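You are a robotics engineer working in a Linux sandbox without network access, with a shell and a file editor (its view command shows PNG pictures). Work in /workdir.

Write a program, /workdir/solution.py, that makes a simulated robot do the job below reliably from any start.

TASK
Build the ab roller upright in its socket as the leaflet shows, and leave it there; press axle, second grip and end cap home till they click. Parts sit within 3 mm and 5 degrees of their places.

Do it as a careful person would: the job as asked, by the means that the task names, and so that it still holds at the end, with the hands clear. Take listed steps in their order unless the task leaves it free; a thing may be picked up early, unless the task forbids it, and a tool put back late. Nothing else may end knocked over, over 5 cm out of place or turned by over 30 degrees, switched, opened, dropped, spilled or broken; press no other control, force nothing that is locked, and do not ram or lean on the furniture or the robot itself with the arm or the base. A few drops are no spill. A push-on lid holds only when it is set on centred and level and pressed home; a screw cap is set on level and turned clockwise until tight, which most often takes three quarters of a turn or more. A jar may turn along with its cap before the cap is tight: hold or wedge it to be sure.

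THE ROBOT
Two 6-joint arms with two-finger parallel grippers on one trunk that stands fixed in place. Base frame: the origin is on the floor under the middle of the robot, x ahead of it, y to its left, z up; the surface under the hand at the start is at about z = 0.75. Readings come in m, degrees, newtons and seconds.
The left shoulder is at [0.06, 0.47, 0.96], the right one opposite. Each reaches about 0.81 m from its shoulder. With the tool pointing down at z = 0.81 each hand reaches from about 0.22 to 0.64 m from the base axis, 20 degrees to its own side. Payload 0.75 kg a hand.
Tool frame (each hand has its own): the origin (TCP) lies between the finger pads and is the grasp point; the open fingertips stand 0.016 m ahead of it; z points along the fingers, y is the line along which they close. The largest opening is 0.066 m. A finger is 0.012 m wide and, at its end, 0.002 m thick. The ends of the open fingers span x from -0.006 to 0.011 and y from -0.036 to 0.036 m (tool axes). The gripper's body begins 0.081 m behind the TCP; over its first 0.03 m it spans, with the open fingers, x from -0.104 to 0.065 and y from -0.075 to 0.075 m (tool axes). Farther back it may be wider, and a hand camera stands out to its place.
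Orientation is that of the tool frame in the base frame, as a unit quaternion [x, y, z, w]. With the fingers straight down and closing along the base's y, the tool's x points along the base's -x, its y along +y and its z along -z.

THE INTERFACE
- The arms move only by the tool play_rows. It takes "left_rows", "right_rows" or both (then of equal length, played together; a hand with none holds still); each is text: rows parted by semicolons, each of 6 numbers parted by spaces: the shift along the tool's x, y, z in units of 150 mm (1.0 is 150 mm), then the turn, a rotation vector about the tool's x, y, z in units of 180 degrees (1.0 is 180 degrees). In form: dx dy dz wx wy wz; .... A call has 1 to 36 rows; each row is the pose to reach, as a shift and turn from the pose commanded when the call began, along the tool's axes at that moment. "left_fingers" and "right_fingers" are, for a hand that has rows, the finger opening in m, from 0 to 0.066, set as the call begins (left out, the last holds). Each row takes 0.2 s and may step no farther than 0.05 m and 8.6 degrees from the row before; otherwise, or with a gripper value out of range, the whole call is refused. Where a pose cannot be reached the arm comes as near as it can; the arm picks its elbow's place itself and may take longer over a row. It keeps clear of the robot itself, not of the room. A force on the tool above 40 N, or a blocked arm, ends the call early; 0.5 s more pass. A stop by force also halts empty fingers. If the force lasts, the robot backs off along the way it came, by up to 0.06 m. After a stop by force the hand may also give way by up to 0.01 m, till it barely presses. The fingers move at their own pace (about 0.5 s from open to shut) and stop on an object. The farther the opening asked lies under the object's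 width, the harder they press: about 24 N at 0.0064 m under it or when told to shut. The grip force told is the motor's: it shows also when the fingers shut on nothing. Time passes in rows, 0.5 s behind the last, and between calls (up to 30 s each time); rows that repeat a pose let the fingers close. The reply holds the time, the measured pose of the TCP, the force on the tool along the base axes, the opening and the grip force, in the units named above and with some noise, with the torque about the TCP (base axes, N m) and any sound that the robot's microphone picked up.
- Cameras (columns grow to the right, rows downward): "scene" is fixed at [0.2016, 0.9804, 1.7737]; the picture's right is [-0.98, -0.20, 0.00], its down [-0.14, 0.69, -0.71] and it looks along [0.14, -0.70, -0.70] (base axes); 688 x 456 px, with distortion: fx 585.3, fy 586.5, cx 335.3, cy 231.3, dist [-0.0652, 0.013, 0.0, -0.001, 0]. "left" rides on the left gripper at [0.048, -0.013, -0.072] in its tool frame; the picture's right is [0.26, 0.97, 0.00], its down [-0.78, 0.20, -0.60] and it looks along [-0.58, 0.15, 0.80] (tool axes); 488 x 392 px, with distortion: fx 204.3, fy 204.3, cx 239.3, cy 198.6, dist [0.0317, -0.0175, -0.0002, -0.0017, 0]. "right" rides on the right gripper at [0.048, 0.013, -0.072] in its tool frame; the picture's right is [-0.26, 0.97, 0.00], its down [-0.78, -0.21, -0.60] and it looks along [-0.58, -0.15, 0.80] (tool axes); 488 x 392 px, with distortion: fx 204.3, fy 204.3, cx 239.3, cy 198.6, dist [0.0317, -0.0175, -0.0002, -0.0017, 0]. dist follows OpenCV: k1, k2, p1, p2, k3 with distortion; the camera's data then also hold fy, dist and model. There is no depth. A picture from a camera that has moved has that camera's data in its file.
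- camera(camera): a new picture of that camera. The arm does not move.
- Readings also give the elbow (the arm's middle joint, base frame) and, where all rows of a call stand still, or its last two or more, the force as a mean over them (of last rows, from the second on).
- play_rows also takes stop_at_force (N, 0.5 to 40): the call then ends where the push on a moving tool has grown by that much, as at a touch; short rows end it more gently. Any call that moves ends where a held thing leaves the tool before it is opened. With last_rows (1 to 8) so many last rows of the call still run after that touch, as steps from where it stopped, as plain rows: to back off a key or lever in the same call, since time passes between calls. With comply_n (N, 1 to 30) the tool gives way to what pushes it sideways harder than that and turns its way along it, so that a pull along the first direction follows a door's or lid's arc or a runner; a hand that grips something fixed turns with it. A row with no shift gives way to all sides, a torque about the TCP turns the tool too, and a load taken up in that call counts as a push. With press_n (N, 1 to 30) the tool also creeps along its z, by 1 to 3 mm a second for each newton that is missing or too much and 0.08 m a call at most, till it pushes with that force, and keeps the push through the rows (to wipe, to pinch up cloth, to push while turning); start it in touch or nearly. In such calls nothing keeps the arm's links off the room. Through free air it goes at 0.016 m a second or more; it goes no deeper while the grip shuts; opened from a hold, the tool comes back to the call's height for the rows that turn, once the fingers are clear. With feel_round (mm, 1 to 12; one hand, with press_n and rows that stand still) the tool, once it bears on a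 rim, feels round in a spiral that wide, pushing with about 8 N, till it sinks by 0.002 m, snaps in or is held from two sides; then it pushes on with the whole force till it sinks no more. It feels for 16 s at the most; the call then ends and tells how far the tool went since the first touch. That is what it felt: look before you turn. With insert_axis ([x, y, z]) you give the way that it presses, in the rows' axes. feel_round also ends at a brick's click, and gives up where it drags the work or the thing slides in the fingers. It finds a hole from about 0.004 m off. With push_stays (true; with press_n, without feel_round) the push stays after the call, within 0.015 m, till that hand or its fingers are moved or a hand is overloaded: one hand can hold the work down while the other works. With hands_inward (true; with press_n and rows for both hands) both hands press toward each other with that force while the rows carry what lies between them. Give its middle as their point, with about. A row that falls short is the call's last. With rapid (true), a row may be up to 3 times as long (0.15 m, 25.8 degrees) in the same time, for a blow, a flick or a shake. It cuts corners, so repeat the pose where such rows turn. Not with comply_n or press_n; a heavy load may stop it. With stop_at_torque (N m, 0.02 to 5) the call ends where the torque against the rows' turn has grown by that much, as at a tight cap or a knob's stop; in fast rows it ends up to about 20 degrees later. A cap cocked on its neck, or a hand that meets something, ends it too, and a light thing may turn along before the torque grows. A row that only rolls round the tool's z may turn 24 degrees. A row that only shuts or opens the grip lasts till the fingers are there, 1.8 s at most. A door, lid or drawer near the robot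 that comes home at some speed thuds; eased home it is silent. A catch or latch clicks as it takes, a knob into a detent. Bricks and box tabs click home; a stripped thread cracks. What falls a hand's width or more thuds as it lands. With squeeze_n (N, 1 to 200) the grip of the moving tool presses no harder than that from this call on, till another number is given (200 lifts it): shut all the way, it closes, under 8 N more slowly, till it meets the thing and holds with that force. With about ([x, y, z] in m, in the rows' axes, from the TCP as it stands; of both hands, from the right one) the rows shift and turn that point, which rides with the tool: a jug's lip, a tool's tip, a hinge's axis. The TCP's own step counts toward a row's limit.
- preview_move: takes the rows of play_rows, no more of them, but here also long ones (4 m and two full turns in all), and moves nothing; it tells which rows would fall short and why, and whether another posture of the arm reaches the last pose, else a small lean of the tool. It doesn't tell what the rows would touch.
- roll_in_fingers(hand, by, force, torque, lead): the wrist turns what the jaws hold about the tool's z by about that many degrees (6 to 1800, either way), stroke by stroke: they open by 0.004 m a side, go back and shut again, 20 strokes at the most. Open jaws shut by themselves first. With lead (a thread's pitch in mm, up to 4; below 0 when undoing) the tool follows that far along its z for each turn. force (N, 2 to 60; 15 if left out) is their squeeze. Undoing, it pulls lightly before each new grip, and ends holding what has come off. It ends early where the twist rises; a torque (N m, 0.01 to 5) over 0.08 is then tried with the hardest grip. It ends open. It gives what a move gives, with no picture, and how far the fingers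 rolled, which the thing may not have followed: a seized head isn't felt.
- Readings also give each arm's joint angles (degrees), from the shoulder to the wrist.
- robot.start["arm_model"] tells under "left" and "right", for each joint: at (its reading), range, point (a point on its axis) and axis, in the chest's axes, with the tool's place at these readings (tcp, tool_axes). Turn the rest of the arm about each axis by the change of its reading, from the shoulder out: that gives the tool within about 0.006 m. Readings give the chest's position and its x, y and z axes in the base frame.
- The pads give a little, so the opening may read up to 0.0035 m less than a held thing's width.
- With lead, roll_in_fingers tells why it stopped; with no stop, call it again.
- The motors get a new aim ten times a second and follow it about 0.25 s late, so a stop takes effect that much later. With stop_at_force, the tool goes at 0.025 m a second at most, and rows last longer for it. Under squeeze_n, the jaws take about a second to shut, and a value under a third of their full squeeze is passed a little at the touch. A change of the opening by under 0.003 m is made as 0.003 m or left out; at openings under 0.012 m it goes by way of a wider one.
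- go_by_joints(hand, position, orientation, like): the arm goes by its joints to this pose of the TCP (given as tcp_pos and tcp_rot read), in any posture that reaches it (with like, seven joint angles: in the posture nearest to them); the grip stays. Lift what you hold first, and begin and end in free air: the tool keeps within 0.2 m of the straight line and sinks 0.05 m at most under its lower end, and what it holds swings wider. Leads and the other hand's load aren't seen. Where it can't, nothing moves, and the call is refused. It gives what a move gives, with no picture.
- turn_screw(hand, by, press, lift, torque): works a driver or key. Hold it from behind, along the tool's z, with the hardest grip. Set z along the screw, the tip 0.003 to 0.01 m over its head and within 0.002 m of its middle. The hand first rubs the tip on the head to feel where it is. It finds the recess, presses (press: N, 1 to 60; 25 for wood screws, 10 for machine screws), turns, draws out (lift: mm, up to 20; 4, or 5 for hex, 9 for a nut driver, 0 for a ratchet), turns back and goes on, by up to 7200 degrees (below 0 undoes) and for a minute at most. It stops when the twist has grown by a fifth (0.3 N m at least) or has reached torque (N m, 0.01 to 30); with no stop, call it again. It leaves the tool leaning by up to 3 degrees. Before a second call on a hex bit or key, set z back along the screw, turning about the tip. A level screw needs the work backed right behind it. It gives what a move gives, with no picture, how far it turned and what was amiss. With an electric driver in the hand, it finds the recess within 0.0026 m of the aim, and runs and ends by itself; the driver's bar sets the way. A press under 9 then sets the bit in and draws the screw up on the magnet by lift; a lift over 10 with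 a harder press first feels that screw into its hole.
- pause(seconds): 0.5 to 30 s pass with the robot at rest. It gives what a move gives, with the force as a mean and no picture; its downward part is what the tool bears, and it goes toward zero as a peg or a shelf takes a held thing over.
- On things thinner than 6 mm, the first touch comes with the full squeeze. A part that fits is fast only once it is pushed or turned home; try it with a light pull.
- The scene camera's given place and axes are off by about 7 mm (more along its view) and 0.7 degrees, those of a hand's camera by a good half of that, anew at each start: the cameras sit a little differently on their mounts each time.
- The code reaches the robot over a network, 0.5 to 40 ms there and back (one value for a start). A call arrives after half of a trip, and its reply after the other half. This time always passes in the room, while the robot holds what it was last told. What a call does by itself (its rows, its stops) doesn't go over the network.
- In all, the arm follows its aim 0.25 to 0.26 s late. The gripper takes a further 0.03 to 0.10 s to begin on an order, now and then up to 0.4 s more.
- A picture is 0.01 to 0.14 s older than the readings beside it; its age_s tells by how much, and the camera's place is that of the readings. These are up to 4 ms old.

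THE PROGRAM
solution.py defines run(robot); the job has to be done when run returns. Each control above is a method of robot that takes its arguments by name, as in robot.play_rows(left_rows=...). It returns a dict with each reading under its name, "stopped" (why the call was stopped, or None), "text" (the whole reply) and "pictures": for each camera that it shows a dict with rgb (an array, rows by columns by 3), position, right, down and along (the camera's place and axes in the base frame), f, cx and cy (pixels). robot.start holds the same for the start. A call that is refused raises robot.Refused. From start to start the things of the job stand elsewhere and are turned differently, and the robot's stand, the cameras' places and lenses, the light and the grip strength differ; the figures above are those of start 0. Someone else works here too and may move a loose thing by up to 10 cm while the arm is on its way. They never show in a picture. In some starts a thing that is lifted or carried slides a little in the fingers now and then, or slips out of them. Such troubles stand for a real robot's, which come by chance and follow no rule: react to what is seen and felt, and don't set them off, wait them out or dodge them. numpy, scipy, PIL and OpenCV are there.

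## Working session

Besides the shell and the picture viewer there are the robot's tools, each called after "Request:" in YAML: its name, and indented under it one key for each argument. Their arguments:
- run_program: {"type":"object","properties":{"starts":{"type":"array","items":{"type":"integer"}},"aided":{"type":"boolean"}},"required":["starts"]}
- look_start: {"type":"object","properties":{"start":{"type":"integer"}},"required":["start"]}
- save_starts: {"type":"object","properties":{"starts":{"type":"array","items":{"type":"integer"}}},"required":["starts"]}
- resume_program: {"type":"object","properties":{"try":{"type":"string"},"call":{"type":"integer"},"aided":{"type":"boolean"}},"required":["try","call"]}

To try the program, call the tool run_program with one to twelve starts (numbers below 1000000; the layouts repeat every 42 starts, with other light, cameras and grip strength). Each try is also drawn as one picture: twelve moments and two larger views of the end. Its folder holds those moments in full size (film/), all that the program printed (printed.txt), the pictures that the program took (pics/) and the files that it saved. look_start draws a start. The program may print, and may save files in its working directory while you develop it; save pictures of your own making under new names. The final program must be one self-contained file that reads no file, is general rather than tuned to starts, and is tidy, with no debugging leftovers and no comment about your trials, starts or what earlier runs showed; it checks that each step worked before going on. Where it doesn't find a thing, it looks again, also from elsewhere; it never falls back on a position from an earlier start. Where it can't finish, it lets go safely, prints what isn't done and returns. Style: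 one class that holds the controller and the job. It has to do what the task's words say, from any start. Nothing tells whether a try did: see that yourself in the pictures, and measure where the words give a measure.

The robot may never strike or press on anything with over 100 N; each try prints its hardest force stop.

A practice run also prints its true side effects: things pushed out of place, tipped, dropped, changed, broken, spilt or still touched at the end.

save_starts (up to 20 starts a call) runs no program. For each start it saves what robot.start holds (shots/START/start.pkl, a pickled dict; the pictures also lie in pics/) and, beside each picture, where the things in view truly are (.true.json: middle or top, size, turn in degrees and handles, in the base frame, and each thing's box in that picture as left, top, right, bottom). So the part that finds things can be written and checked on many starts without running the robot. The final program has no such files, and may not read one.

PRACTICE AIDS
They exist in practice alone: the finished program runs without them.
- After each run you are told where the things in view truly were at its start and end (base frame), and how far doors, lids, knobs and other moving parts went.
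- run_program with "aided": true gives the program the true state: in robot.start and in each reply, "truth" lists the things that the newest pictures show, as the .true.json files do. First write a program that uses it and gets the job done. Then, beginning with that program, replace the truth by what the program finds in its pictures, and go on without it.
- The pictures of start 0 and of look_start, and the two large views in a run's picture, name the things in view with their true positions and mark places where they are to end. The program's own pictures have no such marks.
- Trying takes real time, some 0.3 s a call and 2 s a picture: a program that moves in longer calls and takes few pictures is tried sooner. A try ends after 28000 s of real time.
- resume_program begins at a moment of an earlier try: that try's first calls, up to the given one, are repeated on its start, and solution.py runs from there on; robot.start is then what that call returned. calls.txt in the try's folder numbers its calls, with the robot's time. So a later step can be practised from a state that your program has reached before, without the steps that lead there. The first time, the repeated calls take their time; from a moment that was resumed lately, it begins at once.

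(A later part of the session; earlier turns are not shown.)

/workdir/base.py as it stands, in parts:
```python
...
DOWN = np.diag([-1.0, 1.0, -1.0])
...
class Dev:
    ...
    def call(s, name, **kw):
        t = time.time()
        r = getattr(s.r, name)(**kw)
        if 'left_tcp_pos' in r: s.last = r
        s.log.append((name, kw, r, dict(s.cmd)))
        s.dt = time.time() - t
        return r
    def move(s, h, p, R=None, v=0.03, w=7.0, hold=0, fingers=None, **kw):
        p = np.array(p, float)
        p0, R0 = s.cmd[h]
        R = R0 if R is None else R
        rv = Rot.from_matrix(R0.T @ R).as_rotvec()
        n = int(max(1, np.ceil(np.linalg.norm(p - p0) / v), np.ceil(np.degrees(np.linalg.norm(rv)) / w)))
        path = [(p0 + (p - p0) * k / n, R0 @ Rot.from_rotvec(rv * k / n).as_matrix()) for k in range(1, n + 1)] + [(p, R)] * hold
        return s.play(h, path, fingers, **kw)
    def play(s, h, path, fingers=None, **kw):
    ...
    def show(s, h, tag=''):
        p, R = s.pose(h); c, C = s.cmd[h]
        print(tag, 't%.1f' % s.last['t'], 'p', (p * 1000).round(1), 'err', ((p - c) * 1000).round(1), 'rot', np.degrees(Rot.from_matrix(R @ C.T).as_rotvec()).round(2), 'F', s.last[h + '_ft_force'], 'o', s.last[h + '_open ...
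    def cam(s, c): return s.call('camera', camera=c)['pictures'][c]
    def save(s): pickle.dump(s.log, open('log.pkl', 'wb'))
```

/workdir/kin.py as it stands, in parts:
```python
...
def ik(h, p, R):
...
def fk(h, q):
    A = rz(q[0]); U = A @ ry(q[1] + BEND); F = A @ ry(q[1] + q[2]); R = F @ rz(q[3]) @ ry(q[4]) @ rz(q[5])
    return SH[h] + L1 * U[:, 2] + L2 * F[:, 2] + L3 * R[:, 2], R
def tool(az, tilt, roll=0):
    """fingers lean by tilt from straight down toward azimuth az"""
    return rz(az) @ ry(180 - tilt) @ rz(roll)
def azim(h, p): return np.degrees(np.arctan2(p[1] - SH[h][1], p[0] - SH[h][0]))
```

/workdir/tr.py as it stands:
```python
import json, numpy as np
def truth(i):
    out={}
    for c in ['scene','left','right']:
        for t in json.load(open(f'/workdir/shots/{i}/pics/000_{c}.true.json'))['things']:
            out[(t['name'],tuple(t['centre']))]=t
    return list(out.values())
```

Request:
run_program:
  starts: [0]
  aided: true

```text
start 0: the program crashed; ended at 29 s after 25 calls; force stops 0; side effects: none; picture: runs/005_start0/film.png
truly, at the start (base frame, m): hand guard middle [0.529, 0.064, 0.768], turned -100.0 degrees; roller wheel middle [0.525, 0.312, 0.776], turned 61.0 degrees; wheel spacer middle [0.405, -0.015, 0.77], turned 20.0 degrees; roller wheel middle [0.433, -0.368, 0.776], turned -169.0 degrees; hand guard middle [0.398, -0.135, 0.768], turned -122.0 degrees; roller axle middle [0.353, -0.006, 0.78], turned 170.0 degrees; bare roller grip middle [0.576, -0.092, 0.775], turned 69.0 degrees; grip end cap middle [0.329, -0.196, 0.769], turned 61.0 degrees; capped roller grip middle [0.461, -0.031, 0.812], turned -100.0 degrees; ab roller board middle [0.441, -0.027, 0.773], turned -100.0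 degrees
truly, at the end (base frame, m): hand guard middle [0.528, 0.064, 0.768], turned -100.0 degrees; roller wheel middle [0.524, 0.312, 0.776], turned 61.0 degrees; wheel spacer middle [0.405, -0.014, 0.77], turned 20.0 degrees; roller wheel middle [0.433, -0.368, 0.776], turned -169.0 degrees; hand guard middle [0.398, -0.135, 0.768], turned -122.0 degrees; roller axle middle [0.352, -0.007, 0.78], turned 170.0 degrees; bare roller grip middle [0.576, -0.092, 0.775], turned 69.0 degrees; grip end cap middle [0.329, -0.196, 0.769], turned 61.0 degrees; ab roller board middle [0.441, -0.027, 0.773], turned -100.0 degrees; capped roller grip middle [0.461, -0.031, 0.812], turned -108.0 degrees; ab roller leaflet middle [0.74, -0.127, 0.883], turned -99.0 degrees
t [-1.11  1.19 -0.2 ] F [7.7, 7.9, -4.2] o 0.0661 0.0 q [47.5, 38.4, 0.0, 84.9, -0.3, 13.3, 0.6]
15 t19.7 p [355.   -8.2 931.4] err [ 2.  -2.2  1.4] rot [-0.48 -0.19  0.02] F [-6.8, -10.7, -2.0] o 0.0661 0.1 q [57.6, 43.3, 0.0, 48.0, -0.4, 89.1, 67.5]
17 t21.7 p [364.8  54.1 829.5] err [1.6 0.1 4.5] rot [ 0.08 -0.2  -0.21] F [1.5, 2.7, 2.5] o 0.0661 0.0 q [59.9, 49.6, 0.0, 57.3, -0.1, 58.0, 70.0]
19 t23.3 p [351.4  -7.6 813.9] err [ -1.6  -1.6 -11.1] rot [-1.37  0.5  -0.09] F [5.7, 9.3, -3.2] o 0.0661 0.0 q [57.7, 39.6, 0.0, 79.2, 0.5, 47.6, 67.4]
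21 t24.8 p [338.6 -87.9 816.7] err [-0.8 -1.9 -8.3] rot [-1.03  0.58 -0.06] F [5.5, 7.9, -2.5] o 0.0661 0.1 q [53.2, 27.5, 0.0, 101.2, 2.6, 37.5, 61.3]
23 t26.6 p [ 327.4 -195.4  804.7] err [-1.6  0.6 -4.3] rot [-0.34  0.69 -0.34] F [1.2, 1.8, -4.4] o 0.0661 0.1 q [45.6, 22.7, 0.0, 111.5, 0.4, 46.6, 45.6]
25 t29.2 p [ 322.3 -201.8  811.5] err [ 3.3  4.2 -2.5] rot [ -3.96   9.73 -10.65] F [3.8, 3.8, -2.7] o 0.0661 0.0 q [47.7, 12.0, 0.0, 137.0, -74.7, 3.9, 87.6]
t: 29.2
left_tcp_pos: [0.2478, 0.549, 1.0488]
left_tcp_rot: [0.001, 1.0, -0.008, 0.001]
left_ft_force: [-1.7, -0.8, 0.1]
left_torque: [0.1, 0.01, -0.03]
left_opening: 0.0661
left_finger_force: 0.1
left_joint angles: [-23.7, -29.3, 0.0, 119.7, 0.9, 90.0, -23.8]
left_elbow: [-0.0271, 0.4321, 1.2509]
right_tcp_pos: [0.3223, -0.2018, 0.8115]
right_tcp_rot: [-0.28, 0.924, 0.103, 0.239]
right_ft_force: [3.8, 3.8, -2.7]
right_torque: [0.16, 0.09, 0.05]
right_opening: 0.0661
right_finger_force: 0.0
right_joint angles: [47.7, 12.0, 0.0, 137.0, -74.7, 3.9, 87.6]
right_elbow: [0.141, -0.3811, 1.2409]
right hand out of reach, approached as far as the arm can: row 8 (row 8: the arm can't take that pose from this posture; short by 0.002 m and 8.0 degrees)
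right joints allow a turn about the tool's z of: [90.0, -280.0]
chest position: [-0.0002, -0.0001, 0.96]
chest axes: [[1.0, 0.0, 0.0], [0.0, 1.0, 0.0], [0.0, 0.0, 1.0]]
Traceback (most recent call last):
  File "solution.py", line 98, in run
    view(c + [-0.01, -0.01, 0.045], 40)
    ~~~~^^^^^^^^^^^^^^^^^^^^^^^^^^^^^^^
  File "solution.py", line 83, in view
    if 'out of reach' in r['text']: print(r['text']); raise Exception
                                                      ^^^^^^^^^^^^^^^
Exception
```

```bash
cd /workdir; cat > mont.py <<'E'
import sys, cv2, numpy as np, glob, os
def mont(ims, out, cols=3, labels=None, scale=1.0):
    ims=[cv2.resize(i,None,fx=scale,fy=scale,interpolation=cv2.INTER_CUBIC if scale>1 else cv2.INTER_AREA) if scale!=1 else i.copy() for i in ims]
    H=max(i.shape[0] for i in ims); W=max(i.shape[1] for i in ims)
    rows=(len(ims)+cols-1)//cols
    o=np.zeros((rows*H,min(cols,len(ims))*W,3),np.uint8)
    for k,i in enumerate(ims):
        if labels: cv2.putText(i,str(labels[k]),(3,14),0,0.5,(0,255,0),1)
        o[k//cols*H:k//cols*H+i.shape[0],k%cols*W:k%cols*W+i.shape[1]]=i
    cv2.imwrite(out,o)
if __name__=='__main__':
    fs=sys.argv[4:]
    mont([cv2.imread(f) for f in fs],sys.argv[1],int(sys.argv[2]),[os.path.basename(f)[:-4] for f in fs],float(sys.argv[3]))
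E
head -8 runs/005_start0/printed.txt; ls runs/005_start0/pics/*right.png; python3 mont.py v/a.png 2 1.6 $(ls runs/005_start0/pics/*right.png | sed -n 2,7p);  python3 mont.py v/b.png 2 1.6 $(ls runs/005_start0/pics/*right.png | sed -n 8,13p)
```

```text
3 t6.5 p [ 499.9 -149.7  972.8] err [-0.1  0.3  2.8] rot [ 0.28  0.2  -0.16] F [-0.6, -0.5, 1.3] o 0.0661 0.0 q [43.2, 23.5, 0.0, 79.1, -23.7, 57.0, 52.8]
5 t8.2 p [ 598.5 -150.8  929.5] err [-1.5 -0.8 -0.5] rot [-0.12  0.81 -0.4 ] F [-9.4, -6.7, 0.0] o 0.0661 0.1 q [36.9, 40.1, 0.0, 60.8, -25.1, 53.6, 47.7]
7 t10.0 p [578.7 -42.1 918.4] err [-1.3 -2.1 -1.6] rot [-0.41  0.65 -0.24] F [-7.4, -6.9, 0.3] o 0.0661 0.0 q [43.3, 43.2, 0.0, 61.5, -23.0, 34.7, 32.6]
9 t12.2 p [ 451.8 -100.4  982.9] err [  1.8  -0.4 -17.1] rot [-1.21  1.13 -0.2 ] F [0.2, 0.7, -3.6] o 0.0661 0.1 q [43.3, 32.1, 0.0, 58.2, -0.1, 81.4, 0.0]
11 t14.4 p [459.6 -33.  861.6] err [-1.4 -2.  -0.4] rot [-0.29  0.35 -0.12] F [-7.8, -8.9, 0.2] o 0.0661 0.0 q [47.5, 48.6, 0.0, 52.0, 0.1, 70.0, 0.0]
13 t16.5 p [479.8 -12.5 848.2] err [ -1.2  -1.5 -13.8] rot [-1.11  1.19 -0.2 ] F [7.7, 7.9, -4.2] o 0.0661 0.0 q [47.5, 38.4, 0.0, 84.9, -0.3, 13.3, 0.6]
15 t19.7 p [355.   -8.2 931.4] err [ 2.  -2.2  1.4] rot [-0.48 -0.19  0.02] F [-6.8, -10.7, -2.0] o 0.0661 0.1 q [57.6, 43.3, 0.0, 48.0, -0.4, 89.1, 67.5]
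17 t21.7 p [364.8  54.1 829.5] err [1.6 0.1 4.5] rot [ 0.08 -0.2  -0.21] F [1.5, 2.7, 2.5] o 0.0661 0.0 q [59.9, 49.6, 0.0, 57.3, -0.1, 58.0, 70.0]
runs/005_start0/pics/000_right.png
runs/005_start0/pics/004_right.png
runs/005_start0/pics/006_right.png
runs/005_start0/pics/008_right.png
runs/005_start0/pics/011_right.png
runs/005_start0/pics/013_right.png
runs/005_start0/pics/015_right.png
runs/005_start0/pics/018_right.png
runs/005_start0/pics/020_right.png
runs/005_start0/pics/022_right.png
runs/005_start0/pics/025_right.png
runs/005_start0/pics/027_right.png
runs/005_start0/pics/029_right.png
```

View /workdir/v/a.png

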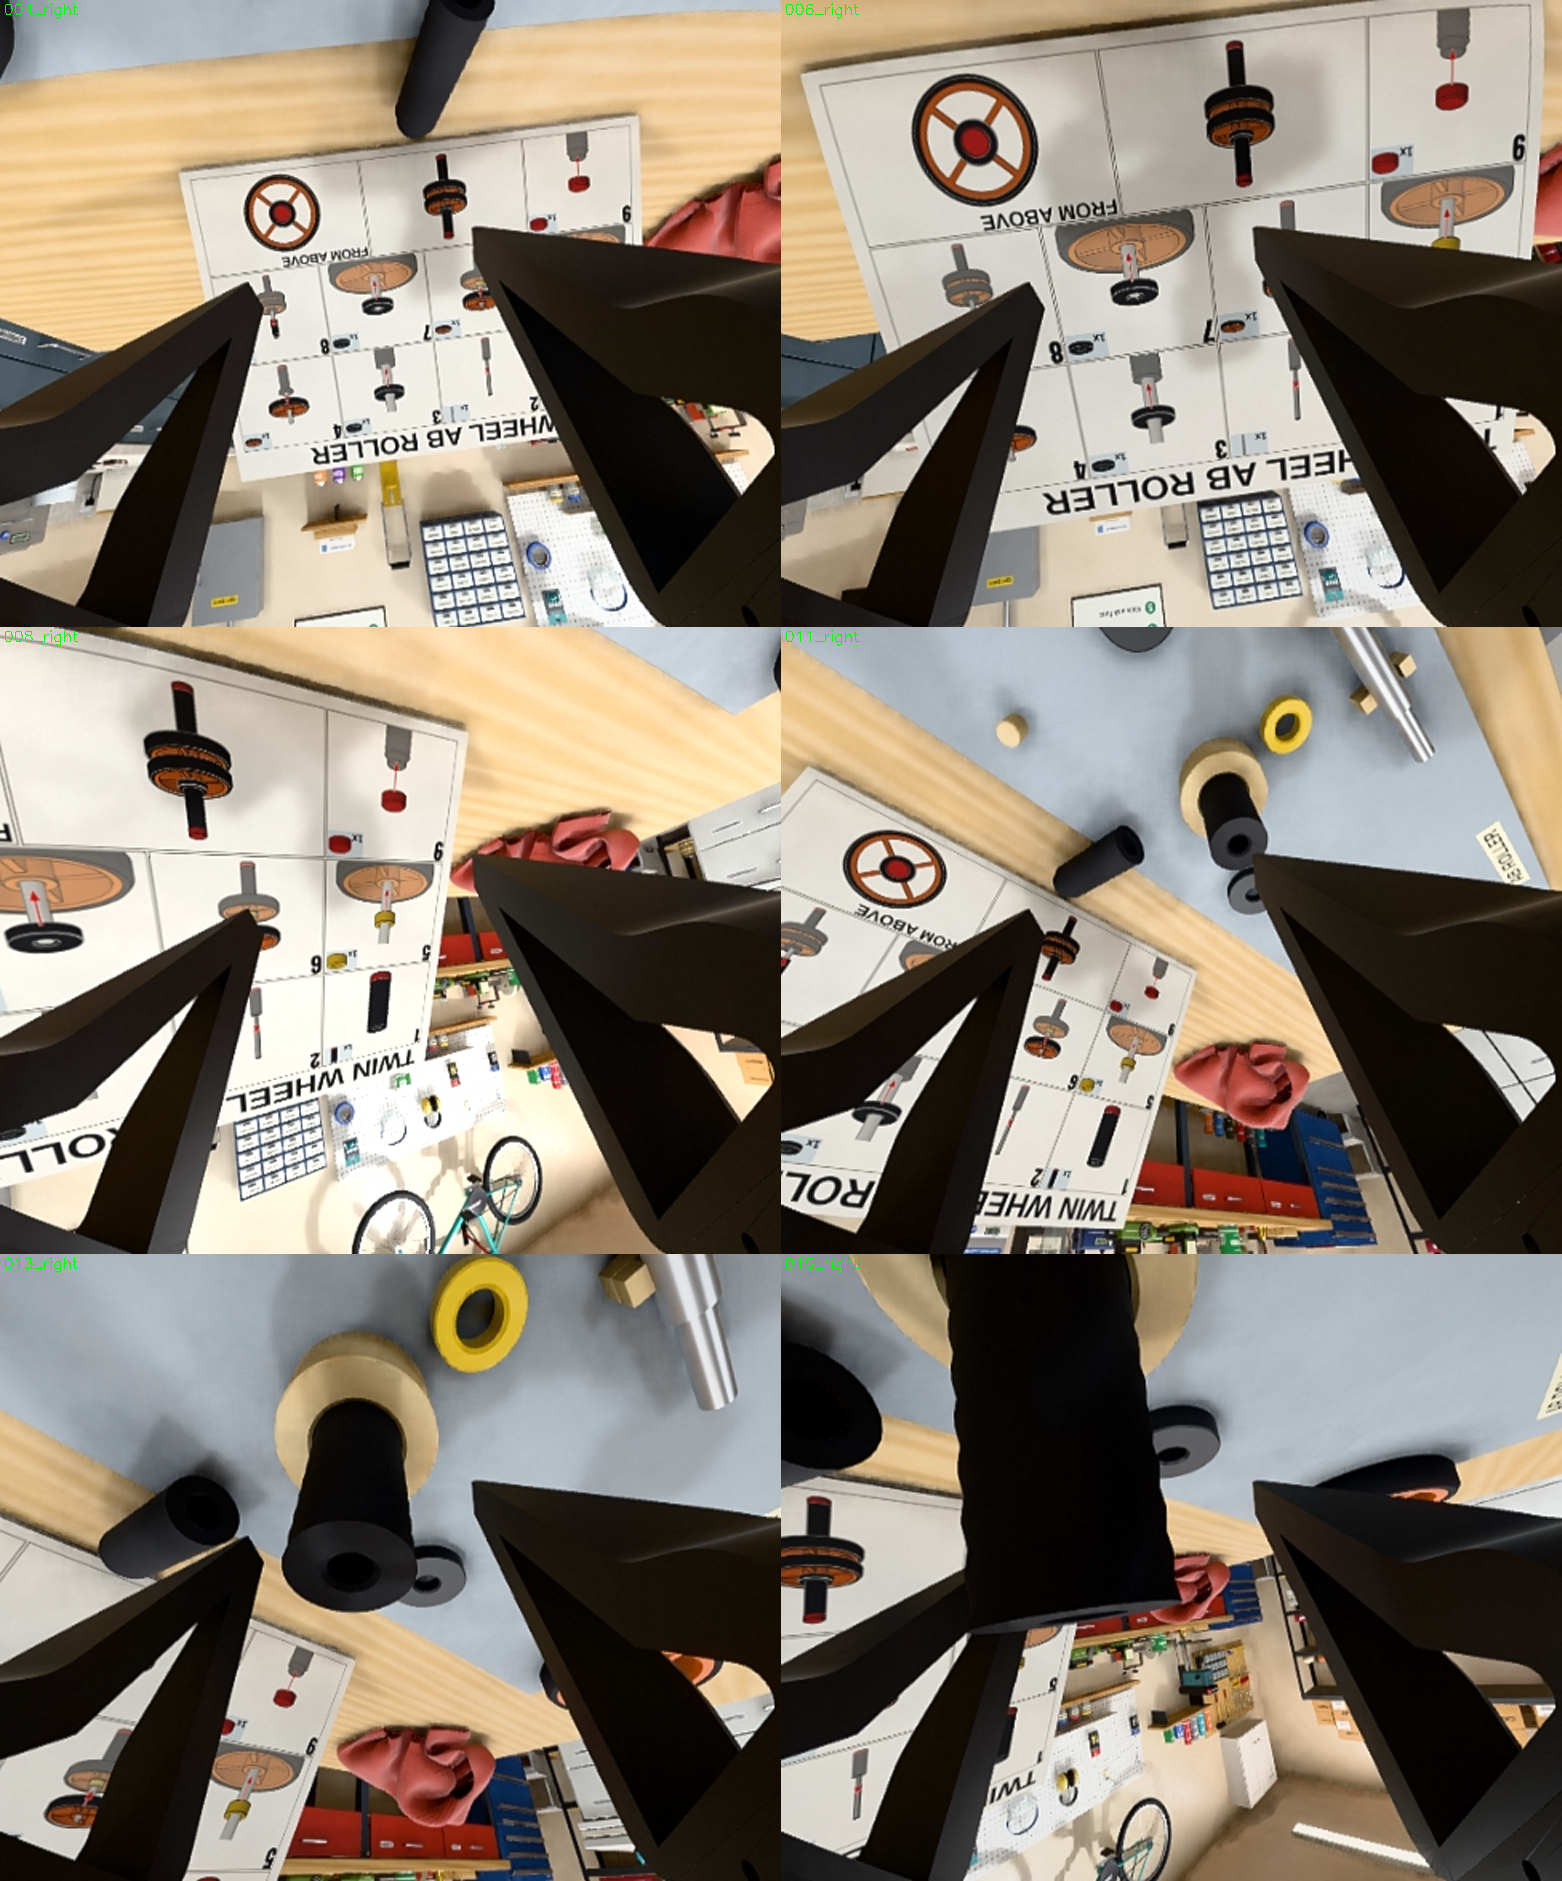

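View /workdir/v/b.png

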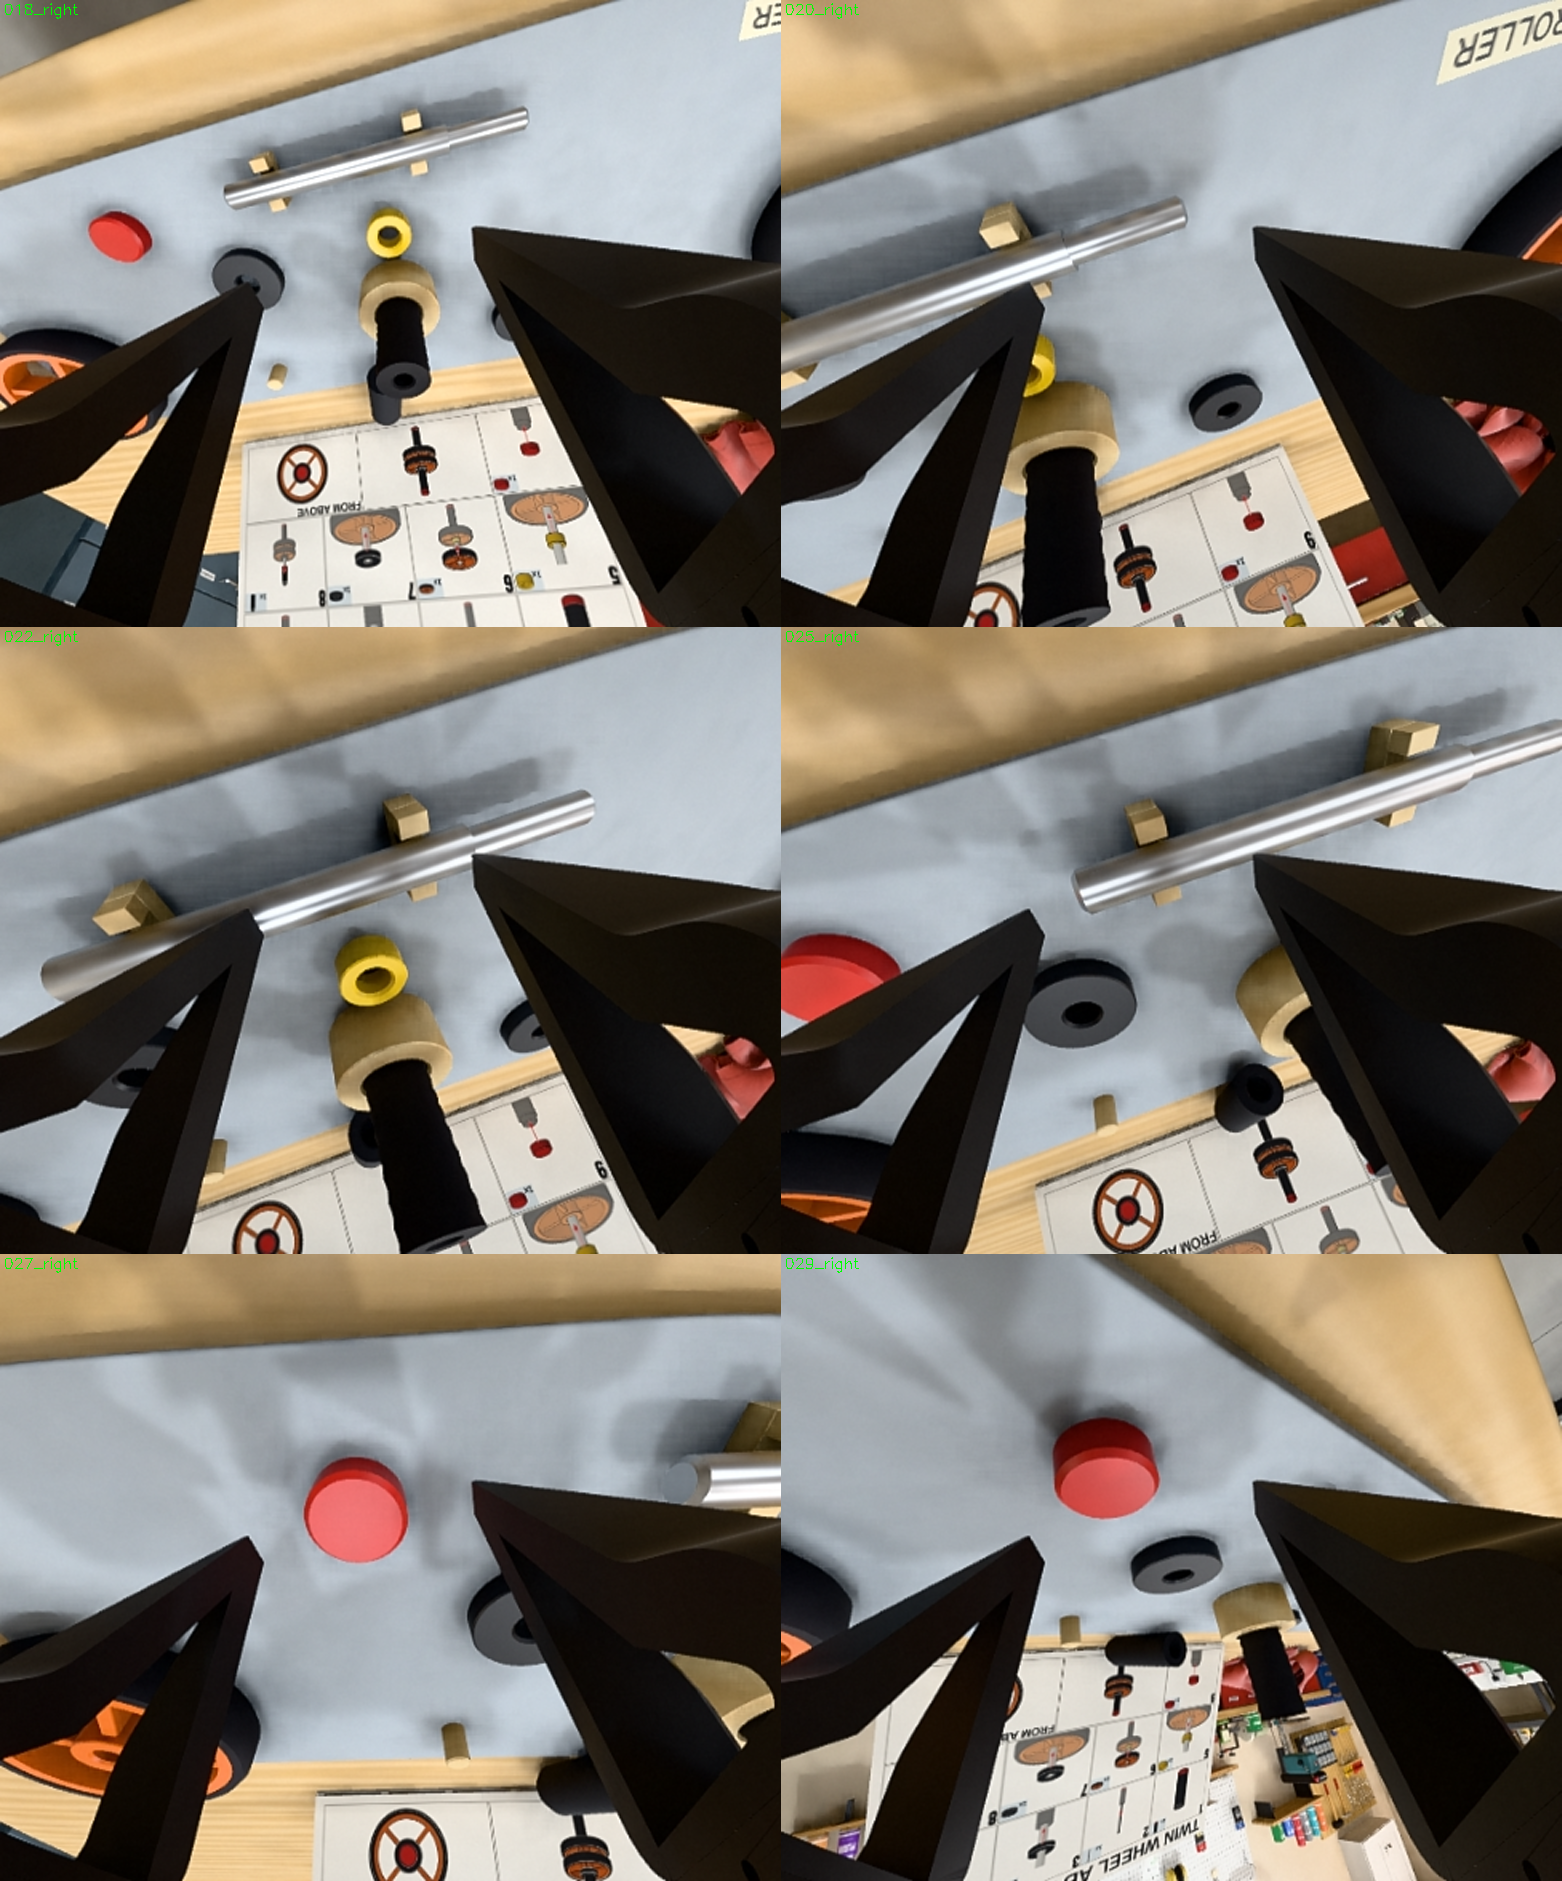

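```bash
cd /workdir
cat kin.py base.py > solution.py; cat >> solution.py <<'E'

def run(robot):
    d = Dev(robot)
    rng = np.random.default_rng(1)
    try:
        h = 'right'
        d.move('left', [0.25, 0.55, 1.05], DOWN, hold=2)
        p = np.array([0.42, -0.12, 1.0]); R = tool(azim(h, p), 25)
        r = d.call('go_by_joints', hand=h, position=list(p), orientation=list(Rot.from_matrix(R).as_quat())); d.cmd[h] = (p, R); print(r['text']); d.show(h)
        print(d.call('preview_move', right_rows='0 0 0.1 0 0 0')['text'])
        print(d.call('preview_move', right_rows='-3 0 0.1 0 0 0')['text'])
        for s in (0.5, 2, 5):
            d.call('pause', seconds=s); d.show(h)
        q0, _ = ik(h, p, R)
        for j in range(6):
            for dq in (1, 2, 3, 3.3, 3.6, 3, 2.5, 2, 1.5, 1, 0.7, 0.4, 0, -1, -2, -3, -2.5, -2, -1.5, -1, 0):
                q = q0.copy(); q[j] += dq
                d.move(h, *fk(h, q), hold=3)
    finally:
        d.save()
E
cat > an1.py <<'E'
import pickle,sys
from kin import *
np.set_printoptions(precision=2,suppress=True,linewidth=200)
def jac(h,q):
    p,R=fk(h,q); J=np.zeros((6,6))
    for j in range(6):
        e=np.zeros(6); e[j]=0.01
        p2,R2=fk(h,q+e); J[:3,j]=(p2-p)/np.radians(.01); J[3:,j]=Rot.from_matrix(R2@R.T).as_rotvec()/np.radians(.01)
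    return J
if __name__=='__main__':
  L=pickle.load(open(sys.argv[1]+'/log.pkl','rb')); h='right'
  L=L[-126:]
  for j in range(6):
    A=[]
    for n,kw,r,c in L[j*21:j*21+21]:
        qc,_=ik(h,*c[h]); q=np.array(r[h+'_joint angles'])[[0,1,3,4,5,6]]
        tau=jac(h,q).T@np.r_[r[h+'_mean force'],r[h+'_torque']]
        A.append([qc[j],qc[j]-q[j],tau[j]])
    A=np.array(A); A[:,0]-=A[-1,0]
    print(j); print(A.T if j==0 else A.T[1:])
E
```

```text
(no output)
```

Request:
run_program:
  starts: [0,4]

```text
start 0: the program ran to its end; ended at 183 s after 133 calls; force stops 0; side effects: none; picture: runs/006_start0/film.png
truly, at the start (base frame, m): hand guard middle [0.529, 0.064, 0.768], turned -100.0 degrees; roller wheel middle [0.525, 0.312, 0.776], turned 61.0 degrees; wheel spacer middle [0.405, -0.015, 0.77], turned 20.0 degrees; roller wheel middle [0.433, -0.368, 0.776], turned -169.0 degrees; hand guard middle [0.398, -0.135, 0.768], turned -122.0 degrees; roller axle middle [0.353, -0.006, 0.78], turned 170.0 degrees; bare roller grip middle [0.576, -0.092, 0.775], turned 69.0 degrees; grip end cap middle [0.329, -0.196, 0.769], turned 61.0 degrees; capped roller grip middle [0.461, -0.031, 0.812], turned -100.0 degrees; ab roller board middle [0.441, -0.027, 0.773], turned -100.0 degrees
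truly, at the end (base frame, m): hand guard middle [0.529, 0.064, 0.768], turned -100.0 degrees; roller wheel middle [0.525, 0.312, 0.776], turned 61.0 degrees; wheel spacer middle [0.405, -0.015, 0.77], turned 20.0 degrees; roller wheel middle [0.433, -0.368, 0.776], turned -169.0 degrees; hand guard middle [0.398, -0.135, 0.768], turned -122.0 degrees; roller axle middle [0.353, -0.006, 0.78], turned 170.0 degrees; bare roller grip middle [0.576, -0.092, 0.775], turned 69.0 degrees; grip end cap middle [0.329, -0.196, 0.769], turned 61.0 degrees; capped roller grip middle [0.461, -0.031, 0.812], turned -100.0 degrees; ab roller board middle [0.441, -0.027, 0.773], turned -100.0 degrees; ab roller leaflet middle [0.74, -0.127, 0.883], turned -99.0 degrees
t: 5.5
left_tcp_pos: [0.2475, 0.5493, 1.0489]
left_tcp_rot: [0.001, 1.0, -0.007, 0.0]
left_ft_force: [-0.3, -0.3, 0.3]
left_torque: [0.04, 0.03, -0.02]
left_opening: 0.0661
left_finger_force: 0.1
left_joint angles: [-23.7, -29.4, 0.0, 119.7, 0.7, 90.0, -23.8]
left_elbow: [-0.0271, 0.4321, 1.2509]
right_tcp_pos: [0.4178, -0.1196, 0.9963]
right_tcp_rot: [-0.366, 0.907, 0.079, 0.194]
right_ft_force: [0.6, 0.9, 3.2]
right_torque: [-0.07, 0.15, -0.05]
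right_opening: 0.0661
right_finger_force: 0.0
right_joint angles: [44.4, 12.9, 0.0, 88.8, -0.1, 54.1, 0.5]
right_elbow: [0.1489, -0.383, 1.239]
chest position: [-0.0002, -0.0001, 0.96]
chest axes: [[1.0, 0.0, 0.0], [0.0, 1.0, 0.0], [0.0, 0.0, 1.0]]
 t5.5 p [ 417.8 -119.6  996.3] err [-2.2  0.4 -3.7] rot [-0.52  0.64 -0.23] F [0.6, 0.9, 3.2] o 0.0661 0.0 q [44.4, 12.9, 0.0, 88.8, -0.1, 54.1, 0.5]
every row is in reach
right hand would fall short: row 1 (row 1: the arm is stretched; short by 0.317 m and 0.0 degrees; no clear posture reaches the last pose from here)
 t6.6 p [ 417.8 -119.7  995.9] err [-2.2  0.3 -4.1] rot [-0.52  0.64 -0.23] F [0.8, 1.2, 2.7] o 0.0661 0.0 q [44.4, 12.9, 0.0, 88.9, -0.2, 54.0, 0.4]
 t9.2 p [ 417.8 -119.7  995.8] err [-2.2  0.3 -4.2] rot [-0.52  0.64 -0.23] F [1.3, 1.6, 2.9] o 0.0661 0.2 q [44.4, 12.9, 0.0, 88.9, -0.2, 54.0, 0.4]
 t14.7 p [ 417.8 -119.7  995.8] err [-2.2  0.3 -4.2] rot [-0.52  0.64 -0.23] F [0.9, 0.4, 2.7] o 0.0661 0.1 q [44.4, 12.9, 0.0, 88.9, -0.2, 54.0, 0.4]

start 4: the program ran to its end; ended at 184 s after 133 calls; force stops 0; side effects: none; picture: runs/006_start4/film.png
truly, at the start (base frame, m): hand guard middle [0.518, 0.031, 0.768], turned -24.0 degrees; roller wheel middle [0.494, 0.188, 0.776], turned -93.0 degrees; wheel spacer middle [0.446, -0.031, 0.77], turned 4.0 degrees; roller wheel middle [0.446, -0.443, 0.776], turned -44.0 degrees; hand guard middle [0.414, -0.208, 0.768], turned -104.0 degrees; roller axle middle [0.331, -0.065, 0.78], turned 171.0 degrees; bare roller grip middle [0.577, -0.208, 0.766], turned 143.0 degrees; grip end cap middle [0.3, -0.233, 0.769], turned -71.0 degrees; capped roller grip middle [0.439, -0.087, 0.812], turned -99.0 degrees; ab roller board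 middle [0.42, -0.084, 0.773], turned -99.0 degrees
truly, at the end (base frame, m): hand guard middle [0.518, 0.031, 0.768], turned -24.0 degrees; roller wheel middle [0.494, 0.188, 0.776], turned -93.0 degrees; wheel spacer middle [0.446, -0.031, 0.77], turned 4.0 degrees; roller wheel middle [0.446, -0.443, 0.776], turned -44.0 degrees; hand guard middle [0.414, -0.208, 0.768], turned -104.0 degrees; roller axle middle [0.331, -0.065, 0.78], turned 171.0 degrees; bare roller grip middle [0.577, -0.208, 0.766], turned 143.0 degrees; grip end cap middle [0.3, -0.233, 0.769], turned -71.0 degrees; capped roller grip middle [0.439, -0.087, 0.812], turned -99.0 degrees; ab roller board middle [0.42, -0.084, 0.773], turned -99.0 degrees; ab roller leaflet middle [0.731, -0.12, 0.883], turned -102.0 degrees
t: 5.7
left_tcp_pos: [0.2451, 0.5484, 1.0486]
left_tcp_rot: [0.001, 1.0, -0.01, -0.003]
left_ft_force: [-1.6, -0.8, -0.1]
left_torque: [-0.03, 0.2, 0.0]
left_opening: 0.0659
left_finger_force: 0.0
left_joint angles: [-23.8, -29.6, 0.0, 120.0, 0.9, 90.4, -24.0]
left_elbow: [-0.0279, 0.4311, 1.2501]
right_tcp_pos: [0.4178, -0.1197, 0.997]
right_tcp_rot: [-0.367, 0.906, 0.079, 0.195]
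right_ft_force: [0.1, -0.1, 3.3]
right_torque: [-0.17, 0.11, 0.01]
right_opening: 0.0659
right_finger_force: 0.0
right_joint angles: [44.5, 12.8, 0.0, 88.8, -0.2, 54.1, 0.4]
right_elbow: [0.1489, -0.3831, 1.2389]
chest position: [-0.0001, 0.0001, 0.9601]
chest axes: [[1.0, 0.0, 0.0], [0.0, 1.0, 0.0], [0.0, 0.0, 1.0]]
 t5.7 p [ 417.8 -119.7  997. ] err [-2.2  0.3 -3. ] rot [-0.49  0.51 -0.09] F [0.1, -0.1, 3.3] o 0.0659 0.0 q [44.5, 12.8, 0.0, 88.8, -0.2, 54.1, 0.4]
every row is in reach
right hand would fall short: row 1 (row 1: the arm is stretched; short by 0.317 m and 0.0 degrees; no clear posture reaches the last pose from here)
 t6.8 p [ 418.2 -120.1  996.5] err [-1.8 -0.1 -3.5] rot [-0.39  0.55 -0.07] F [0.7, 1.3, 2.6] o 0.0659 0.2 q [44.3, 12.8, 0.0, 88.9, 0.1, 54.0, 0.1]
 t9.4 p [ 418.2 -120.1  996.5] err [-1.8 -0.1 -3.5] rot [-0.39  0.55 -0.07] F [1.3, 1.1, 3.0] o 0.0659 0.1 q [44.3, 12.8, 0.0, 88.9, 0.1, 54.0, 0.1]
 t14.9 p [ 418.2 -120.1  996.5] err [-1.8 -0.1 -3.5] rot [-0.39  0.55 -0.07] F [0.9, 1.0, 2.7] o 0.0659 0.0 q [44.3, 12.8, 0.0, 88.9, 0.1, 54.0, 0.1]
```

```bash
cd /workdir; python3 an1.py runs/006_start0; python3 an1.py runs/006_start4
```

```text
0
[[ 1.    2.    3.    3.3   3.6   3.    2.5   2.    1.5   1.    0.7   0.4   0.   -1.   -2.   -3.   -2.5  -2.   -1.5  -1.    0.  ]
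 [ 0.19  0.19  0.09  0.19  0.09 -0.11 -0.01 -0.11 -0.21 -0.11 -0.31 -0.21 -0.21 -0.01 -0.11 -0.11 -0.01  0.09  0.09  0.09 -0.01]
 [ 0.01 -0.1  -0.1   0.05 -0.14  0.3   0.26  0.12  0.14  0.01  0.02  0.17 -0.05  0.02  0.12  0.   -0.14 -0.06 -0.21 -0.12 -0.  ]]
1
[[-0.3  -0.2  -0.   -0.4  -0.4  -1.   -1.5  -2.   -1.9  -1.7  -2.   -1.9  -1.9  -1.9  -1.8  -1.6  -1.1  -0.6  -0.2  -0.2  -0.  ]
 [-0.07 -0.53 -1.14  0.47 -0.79  0.85  1.01  1.72  0.98  1.07  1.48  0.83  1.04  0.99  0.9   0.34 -0.12 -0.43 -0.93 -0.64 -1.33]]
2
[[-0.09  0.11  0.01  0.21  0.11 -0.49 -0.99 -1.09 -0.59 -0.59 -0.69 -0.59 -0.69 -0.59 -0.59 -0.69 -0.19 -0.19 -0.29  0.01 -0.39]
 [-1.05 -0.94 -1.06 -0.64 -1.1   1.3   2.    2.03  2.24  2.2   1.93  2.15  2.23  2.1   2.22  2.02  0.18 -0.92 -0.8  -0.87 -1.57]]
3
[[ 0.2  -0.1   0.5   0.2   0.   -0.1  -0.4   0.1   0.1   0.   -0.3  -0.1  -0.5  -0.4   0.   -0.3  -0.1   0.1   0.1   0.1   0.1 ]
 [-0.1  -0.03 -0.06  0.02 -0.03  0.05  0.03 -0.    0.07  0.    0.02  0.01 -0.05  0.08  0.04  0.12 -0.01 -0.08 -0.01 -0.07 -0.07]]
4
[[-0.1   0.4  -0.    0.4   0.2  -0.5  -0.6  -0.4  -0.7  -0.3  -0.   -0.3  -0.2  -0.1  -0.6  -0.4   0.2   0.5   0.1   0.3   0.5 ]
 [ 0.69  0.39  0.73 -0.35  0.45  0.7   1.06  0.43  0.93  0.32 -0.32 -0.03 -0.4  -0.22  0.79  0.57  0.08 -0.45  0.05 -0.26 -0.24]]
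5
[[ 0.2   0.2   0.4   0.7   0.9   0.1   0.1   0.1   0.1   0.1  -0.2  -0.    0.1  -0.   -0.   -0.   -0.    0.2   0.4   0.5   0.1 ]
 [ 0.01  0.05 -0.01 -0.   -0.03 -0.02 -0.01  0.   -0.05 -0.03 -0.04  0.05 -0.03  0.05  0.08  0.    0.03 -0.02 -0.03 -0.01 -0.07]]
0
[[ 1.    2.    3.    3.3   3.6   3.    2.5   2.    1.5   1.    0.7   0.4   0.   -1.   -2.   -3.   -2.5  -2.   -1.5  -1.    0.  ]
 [ 0.09  0.19  0.09  0.39  0.19 -0.11 -0.11 -0.01 -0.21 -0.11 -0.11 -0.21 -0.11 -0.11  0.09 -0.21  0.09 -0.01  0.09  0.09  0.09]
 [-0.06  0.04  0.06 -0.06 -0.04  0.27  0.05  0.3   0.2   0.15  0.26  0.14  0.02  0.18  0.06  0.09  0.19 -0.07 -0.05 -0.14 -0.08]]
1
[[-0.4  -0.2  -0.3  -0.2  -0.3  -0.9  -1.4  -1.6  -1.9  -1.7  -1.5  -1.7  -1.8  -1.8  -1.5  -1.9  -1.4  -0.9  -0.4  -0.5  -0.3 ]
 [ 0.21 -0.43 -0.34 -0.54 -0.2   0.44  1.05  0.48  1.31  0.63  0.38  0.94  1.84  1.39  0.71  1.37  0.97 -0.01 -0.65 -0.38 -0.81]]
2
[[-0.49 -0.29 -0.09 -0.09 -0.49 -0.59 -0.69 -0.59 -0.69 -0.59 -0.69 -0.49 -0.59 -0.69 -0.49 -0.79 -0.29  0.01  0.01 -0.59 -0.39]
 [-0.79 -0.92 -0.5  -1.01 -1.29  1.95  1.99  2.16  1.79  1.32  1.21  0.99  2.09  1.75  1.46  1.83  0.55 -1.14 -1.08 -1.36 -1.14]]
3
[[ 0.2  -0.1   0.4   0.2   0.   -0.1  -0.1  -0.2  -0.2  -0.2   0.   -0.3   0.1  -0.4   0.1  -0.4   0.1   0.3   0.3   0.2   0.2 ]
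 [-0.11  0.02 -0.03 -0.04 -0.02  0.06  0.04  0.02  0.04  0.02  0.03  0.05  0.02  0.17  0.02  0.1   0.02 -0.05  0.02 -0.   -0.1 ]]
4
[[ 0.5   0.3   0.3   0.5   0.4  -0.2  -0.3  -0.3  -0.3  -0.4  -0.2  -0.   -0.4  -0.1  -0.2  -0.1  -0.   -0.    0.1   0.4   0.5 ]
 [-0.47 -0.39  0.01 -0.17  0.06  0.57  0.57  0.49  0.48  0.52  0.45  0.47  0.87  0.58  0.74  0.35  0.93  0.46  0.28 -0.18 -0.56]]
5
[[ 0.1   0.1   0.1   0.3  -0.3  -0.5  -0.7  -0.   -0.   -0.   -0.3  -0.    0.1  -0.1  -0.1  -0.   -0.    0.5  -0.2  -0.    0.4 ]
 [ 0.02  0.02  0.04  0.03  0.05  0.02 -0.02 -0.02  0.   -0.01 -0.03 -0.04 -0.04 -0.04  0.05  0.05  0.04 -0.08  0.03  0.01 -0.05]]
```

```bash
cd /workdir; python3 -c "
from an1 import *
L=pickle.load(open('runs/006_start0/log.pkl','rb')); h='right'
L=L[-126:]
for n,kw,r,c in L[:12]+L[-12:]:
    qc,_=ik(h,*c[h]); q=np.array(r[h+'_joint angles'])[[0,1,3,4,5,6]]
    tau=jac(h,q).T@np.r_[r[h+'_mean force'],r[h+'_torque']]
    print(qc-q,tau,(r[h+'_tcp_pos']-c[h][0])*1000)
for j in range(6):
  A=[]
  for f in '04':
    L=pickle.load(open(f'runs/006_start{f}/log.pkl','rb'))[-126:]
    for n,kw,r,c in L:
        qc,_=ik(h,*c[h]); q=np.array(r[h+'_joint angles'])[[0,1,3,4,5,6]]
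        tau=jac(h,q).T@np.r_[r[h+'_mean force'],r[h+'_torque']]
        A.append([qc[j]-q[j],tau[j]])
  A=np.array(A); print(j,np.polyfit(A[:,0],A[:,1],1),np.corrcoef(A.T)[0,1],A.std(0))
"
```

```text
[ 0.19 -0.4  -0.19 -0.   -0.3  -0.1 ] [ 0.01 -0.76 -0.4  -0.05  0.04 -0.04] [ 0.16 -2.53 -5.  ]
[ 0.19 -0.3  -0.19 -0.2  -0.3   0.2 ] [-0.1  -0.55  0.   -0.09  0.17 -0.03] [-0.27 -1.95 -4.9 ]
[ 0.09 -0.3  -0.39  0.   -0.    0.1 ] [-0.1  -1.03 -1.21  0.04 -0.32  0.04] [-0.09 -1.46 -5.2 ]
[ 0.19 -0.3  -0.49  0.    0.1   0.1 ] [ 0.05 -1.03 -1.34 -0.05 -0.57 -0.01] [ 0.54 -2.54 -6.2 ]
[ 0.09 -0.3  -0.49 -0.1   0.1  -0.  ] [-0.14 -0.64 -0.55  0.   -0.16  0.03] [-0.81 -1.51 -6.2 ]
[-0.11 -0.3  -0.49 -0.1  -0.1   0.2 ] [ 0.3  -0.25 -0.09  0.06 -0.07 -0.02] [-2.69 -0.76 -6.3 ]
[-0.01 -0.3  -0.49 -0.2  -0.3   0.4 ] [ 0.26 -0.11  0.47  0.01  0.23 -0.04] [-2.29 -1.47 -6.7 ]
[-0.11 -0.3  -0.49 -0.1  -0.2   0.3 ] [ 0.12 -0.65 -0.41  0.09  0.05  0.02] [-2.67 -1.05 -6.5 ]
[-0.21 -0.3  -0.49  0.   -0.3   0.2 ] [ 0.14 -0.62 -0.42  0.11  0.04  0.01] [-2.81 -0.8  -6.7 ]
[-0.11 -0.4  -0.49  0.1  -0.3   0.1 ] [ 0.01 -0.71 -0.84  0.02 -0.21  0.01] [-2.04 -1.33 -6.5 ]
[-0.31 -0.4  -0.49  0.3  -0.1  -0.  ] [ 0.02 -0.77 -0.5   0.1   0.04  0.03] [-2.7  -0.17 -6.4 ]
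[-0.21 -0.4  -0.49  0.2  -0.2  -0.  ] [ 0.17 -0.05  1.08 -0.01  0.63 -0.02] [-2.45 -1.   -6.9 ]
[-0.01 -0.6  -0.49 -0.1  -0.    0.1 ] [ 0.11 -0.26  0.18 -0.05  0.2  -0.03] [-1.7 -0.8 -8.7]
[-0.01 -0.6  -0.49 -0.1  -0.   -0.2 ] [ 0.11 -0.23  0.18 -0.05  0.19 -0.04] [-1.7 -0.8 -8.7]
[-0.01 -0.6  -0.49 -0.1  -0.   -0.  ] [ 0.03 -0.28  0.35  0.08  0.32  0.05] [-1.7 -0.8 -8.7]
[-0.01 -0.6  -0.49 -0.1  -0.    0.1 ] [-0.02 -0.29  0.07 -0.08  0.16 -0.03] [-1.7 -0.8 -8.7]
[-0.01 -0.6  -0.49 -0.1  -0.2  -0.  ] [0.09 0.23 0.85 0.12 0.56 0.05] [-2.  -1.5 -9.1]
[-0.01 -0.6  -0.59 -0.1   0.3  -0.  ] [-0.01 -0.69 -0.95  0.09 -0.44  0.08] [-1.  -0.6 -8.9]
[-0.01 -0.6  -0.59  0.1   0.2  -0.  ] [-0.07 -0.26 -0.17 -0.02 -0.15  0.  ] [-0.9 -1.1 -9. ]
[-0.01 -0.6  -0.59  0.1  -0.2  -0.  ] [-0.05  0.28  1.14  0.05  0.56  0.03] [-1.9 -1.8 -9.2]
[-0.01 -0.6  -0.59  0.1  -0.2   0.2 ] [ 0.01  0.03  0.98 -0.    0.75 -0.02] [-1.9 -1.8 -9.2]
[-0.01 -0.6  -0.59  0.1  -0.1   0.4 ] [ 0.09 -0.32 -0.55 -0.05 -0.17 -0.03] [-1.8 -1.8 -9.2]
[-0.01 -0.6  -0.59  0.1  -0.1   0.5 ] [-0.04 -0.43 -0.79 -0.05 -0.25 -0.01] [-1.7 -1.6 -9.1]
[-0.01 -0.6  -0.59  0.1  -0.2   0.1 ] [ 0.19  0.16  0.71 -0.01  0.58 -0.07] [-2.  -1.9 -9.2]
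0 [-0.42  0.01] -0.2566365899345167 [0.07 0.12]
1 [-1.11 -0.84] -0.7106873901821982 [0.35 0.56]
2 [-2.37 -0.97] -0.3867613698907754 [0.15 0.94]
3 [-0.05  0.  ] -0.14389969606918487 [0.16 0.05]
4 [-0.97  0.11] -0.38406018692230454 [0.22 0.55]
5 [-0.03 -0.  ] -0.15018538690000136 [0.2  0.03]
```

```bash
cd /workdir; cat >> base.py <<'E'
    def jmove(s, h, q, fingers=None, hold=2):
        q0 = s.q[h] if hasattr(s, 'q') and h in s.q else ik(h, *s.cmd[h])[0]
        if not hasattr(s, 'q'): s.q = {}
        n = 1
        while True:
            path = [fk(h, q0 + (q - q0) * k / n) for k in range(n + 1)]
            if all(np.linalg.norm(a[0] - b[0]) < 0.035 and Rot.from_matrix(a[1].T @ b[1]).magnitude() < 0.13 for a, b in zip(path, path[1:])): break
            n += 1
        s.q[h] = q
        r = s.play(h, path[1:] + [path[-1]] * hold, fingers)
        if 'out of reach' in r['text']: print(r['text']); raise Exception
        return r
E
cat kin.py base.py > solution.py; cat >> solution.py <<'E'

def run(robot):
    d = Dev(robot)
    rng = np.random.default_rng(1)
    try:
        PARK = {'left': [0.25, 0.55, 1.05], 'right': [0.25, -0.55, 1.05]}
        def view(p, tilt, daz=0, roll=0, pic=True, fingers=None):
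            p = np.array(p, float)
            R = tool(azim(h, p) + daz, tilt, roll)
            q, dist = ik(h, p, R)
            if dist > 0.595 or q[4] < 12 or q[4] > 120 or abs(q[5]) > 170: return False
            d.jmove(h, q, fingers)
            if pic: d.cam(h)
            return True
        for h in PARK: view(PARK[h], 0, pic=False)
        T = {}
        for t in d.call('camera', camera='scene')['truth']: T.setdefault(t['name'], []).append(np.array(t['centre']))
        S = T['capped roller grip'][0] * [1, 1, 0]
        for h, sg in (('right', -1), ('left', 1)):
            for o in (0.0, 0.014, 0.03, 0.045, 0.054, 0.066):
                view([0.35, sg * 0.25, 0.9], -10, fingers=o)
            for y in (0.4, 0.25, 0.1):
                p = [0.3, sg * y, 1.05]
                view(p, 0, -azim(h, p))
            W = sorted(T['roller wheel'], key=lambda c: -sg * c[1])[0]
            view(W + [0, 0, 0.15], 0)
            view(W + [0, 0, 0.05], 0); view(W + [0, 0, 0.06], 15, 0, 90); view(W + [0, 0, 0.06], 20, 0, 160); view(W + [0, 0, 0.07], 25)
            view(W + [0, 0, 0.2], 0)
            n = 0
            for k in range(2000):
                p = S + [rng.uniform(-0.12, 0.03), sg * rng.uniform(-0.03, 0.2), rng.uniform(0.93, 1.05)]
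                roll = rng.uniform(-165, 165)
                n += view(p, rng.uniform(-10, 20 if abs(roll) < 70 else 50), rng.uniform(-30, 30), roll)
                if n >= 22: break
            view(PARK[h], 0, pic=False)
    finally:
        d.save()
E
```

```text
(no output)
```

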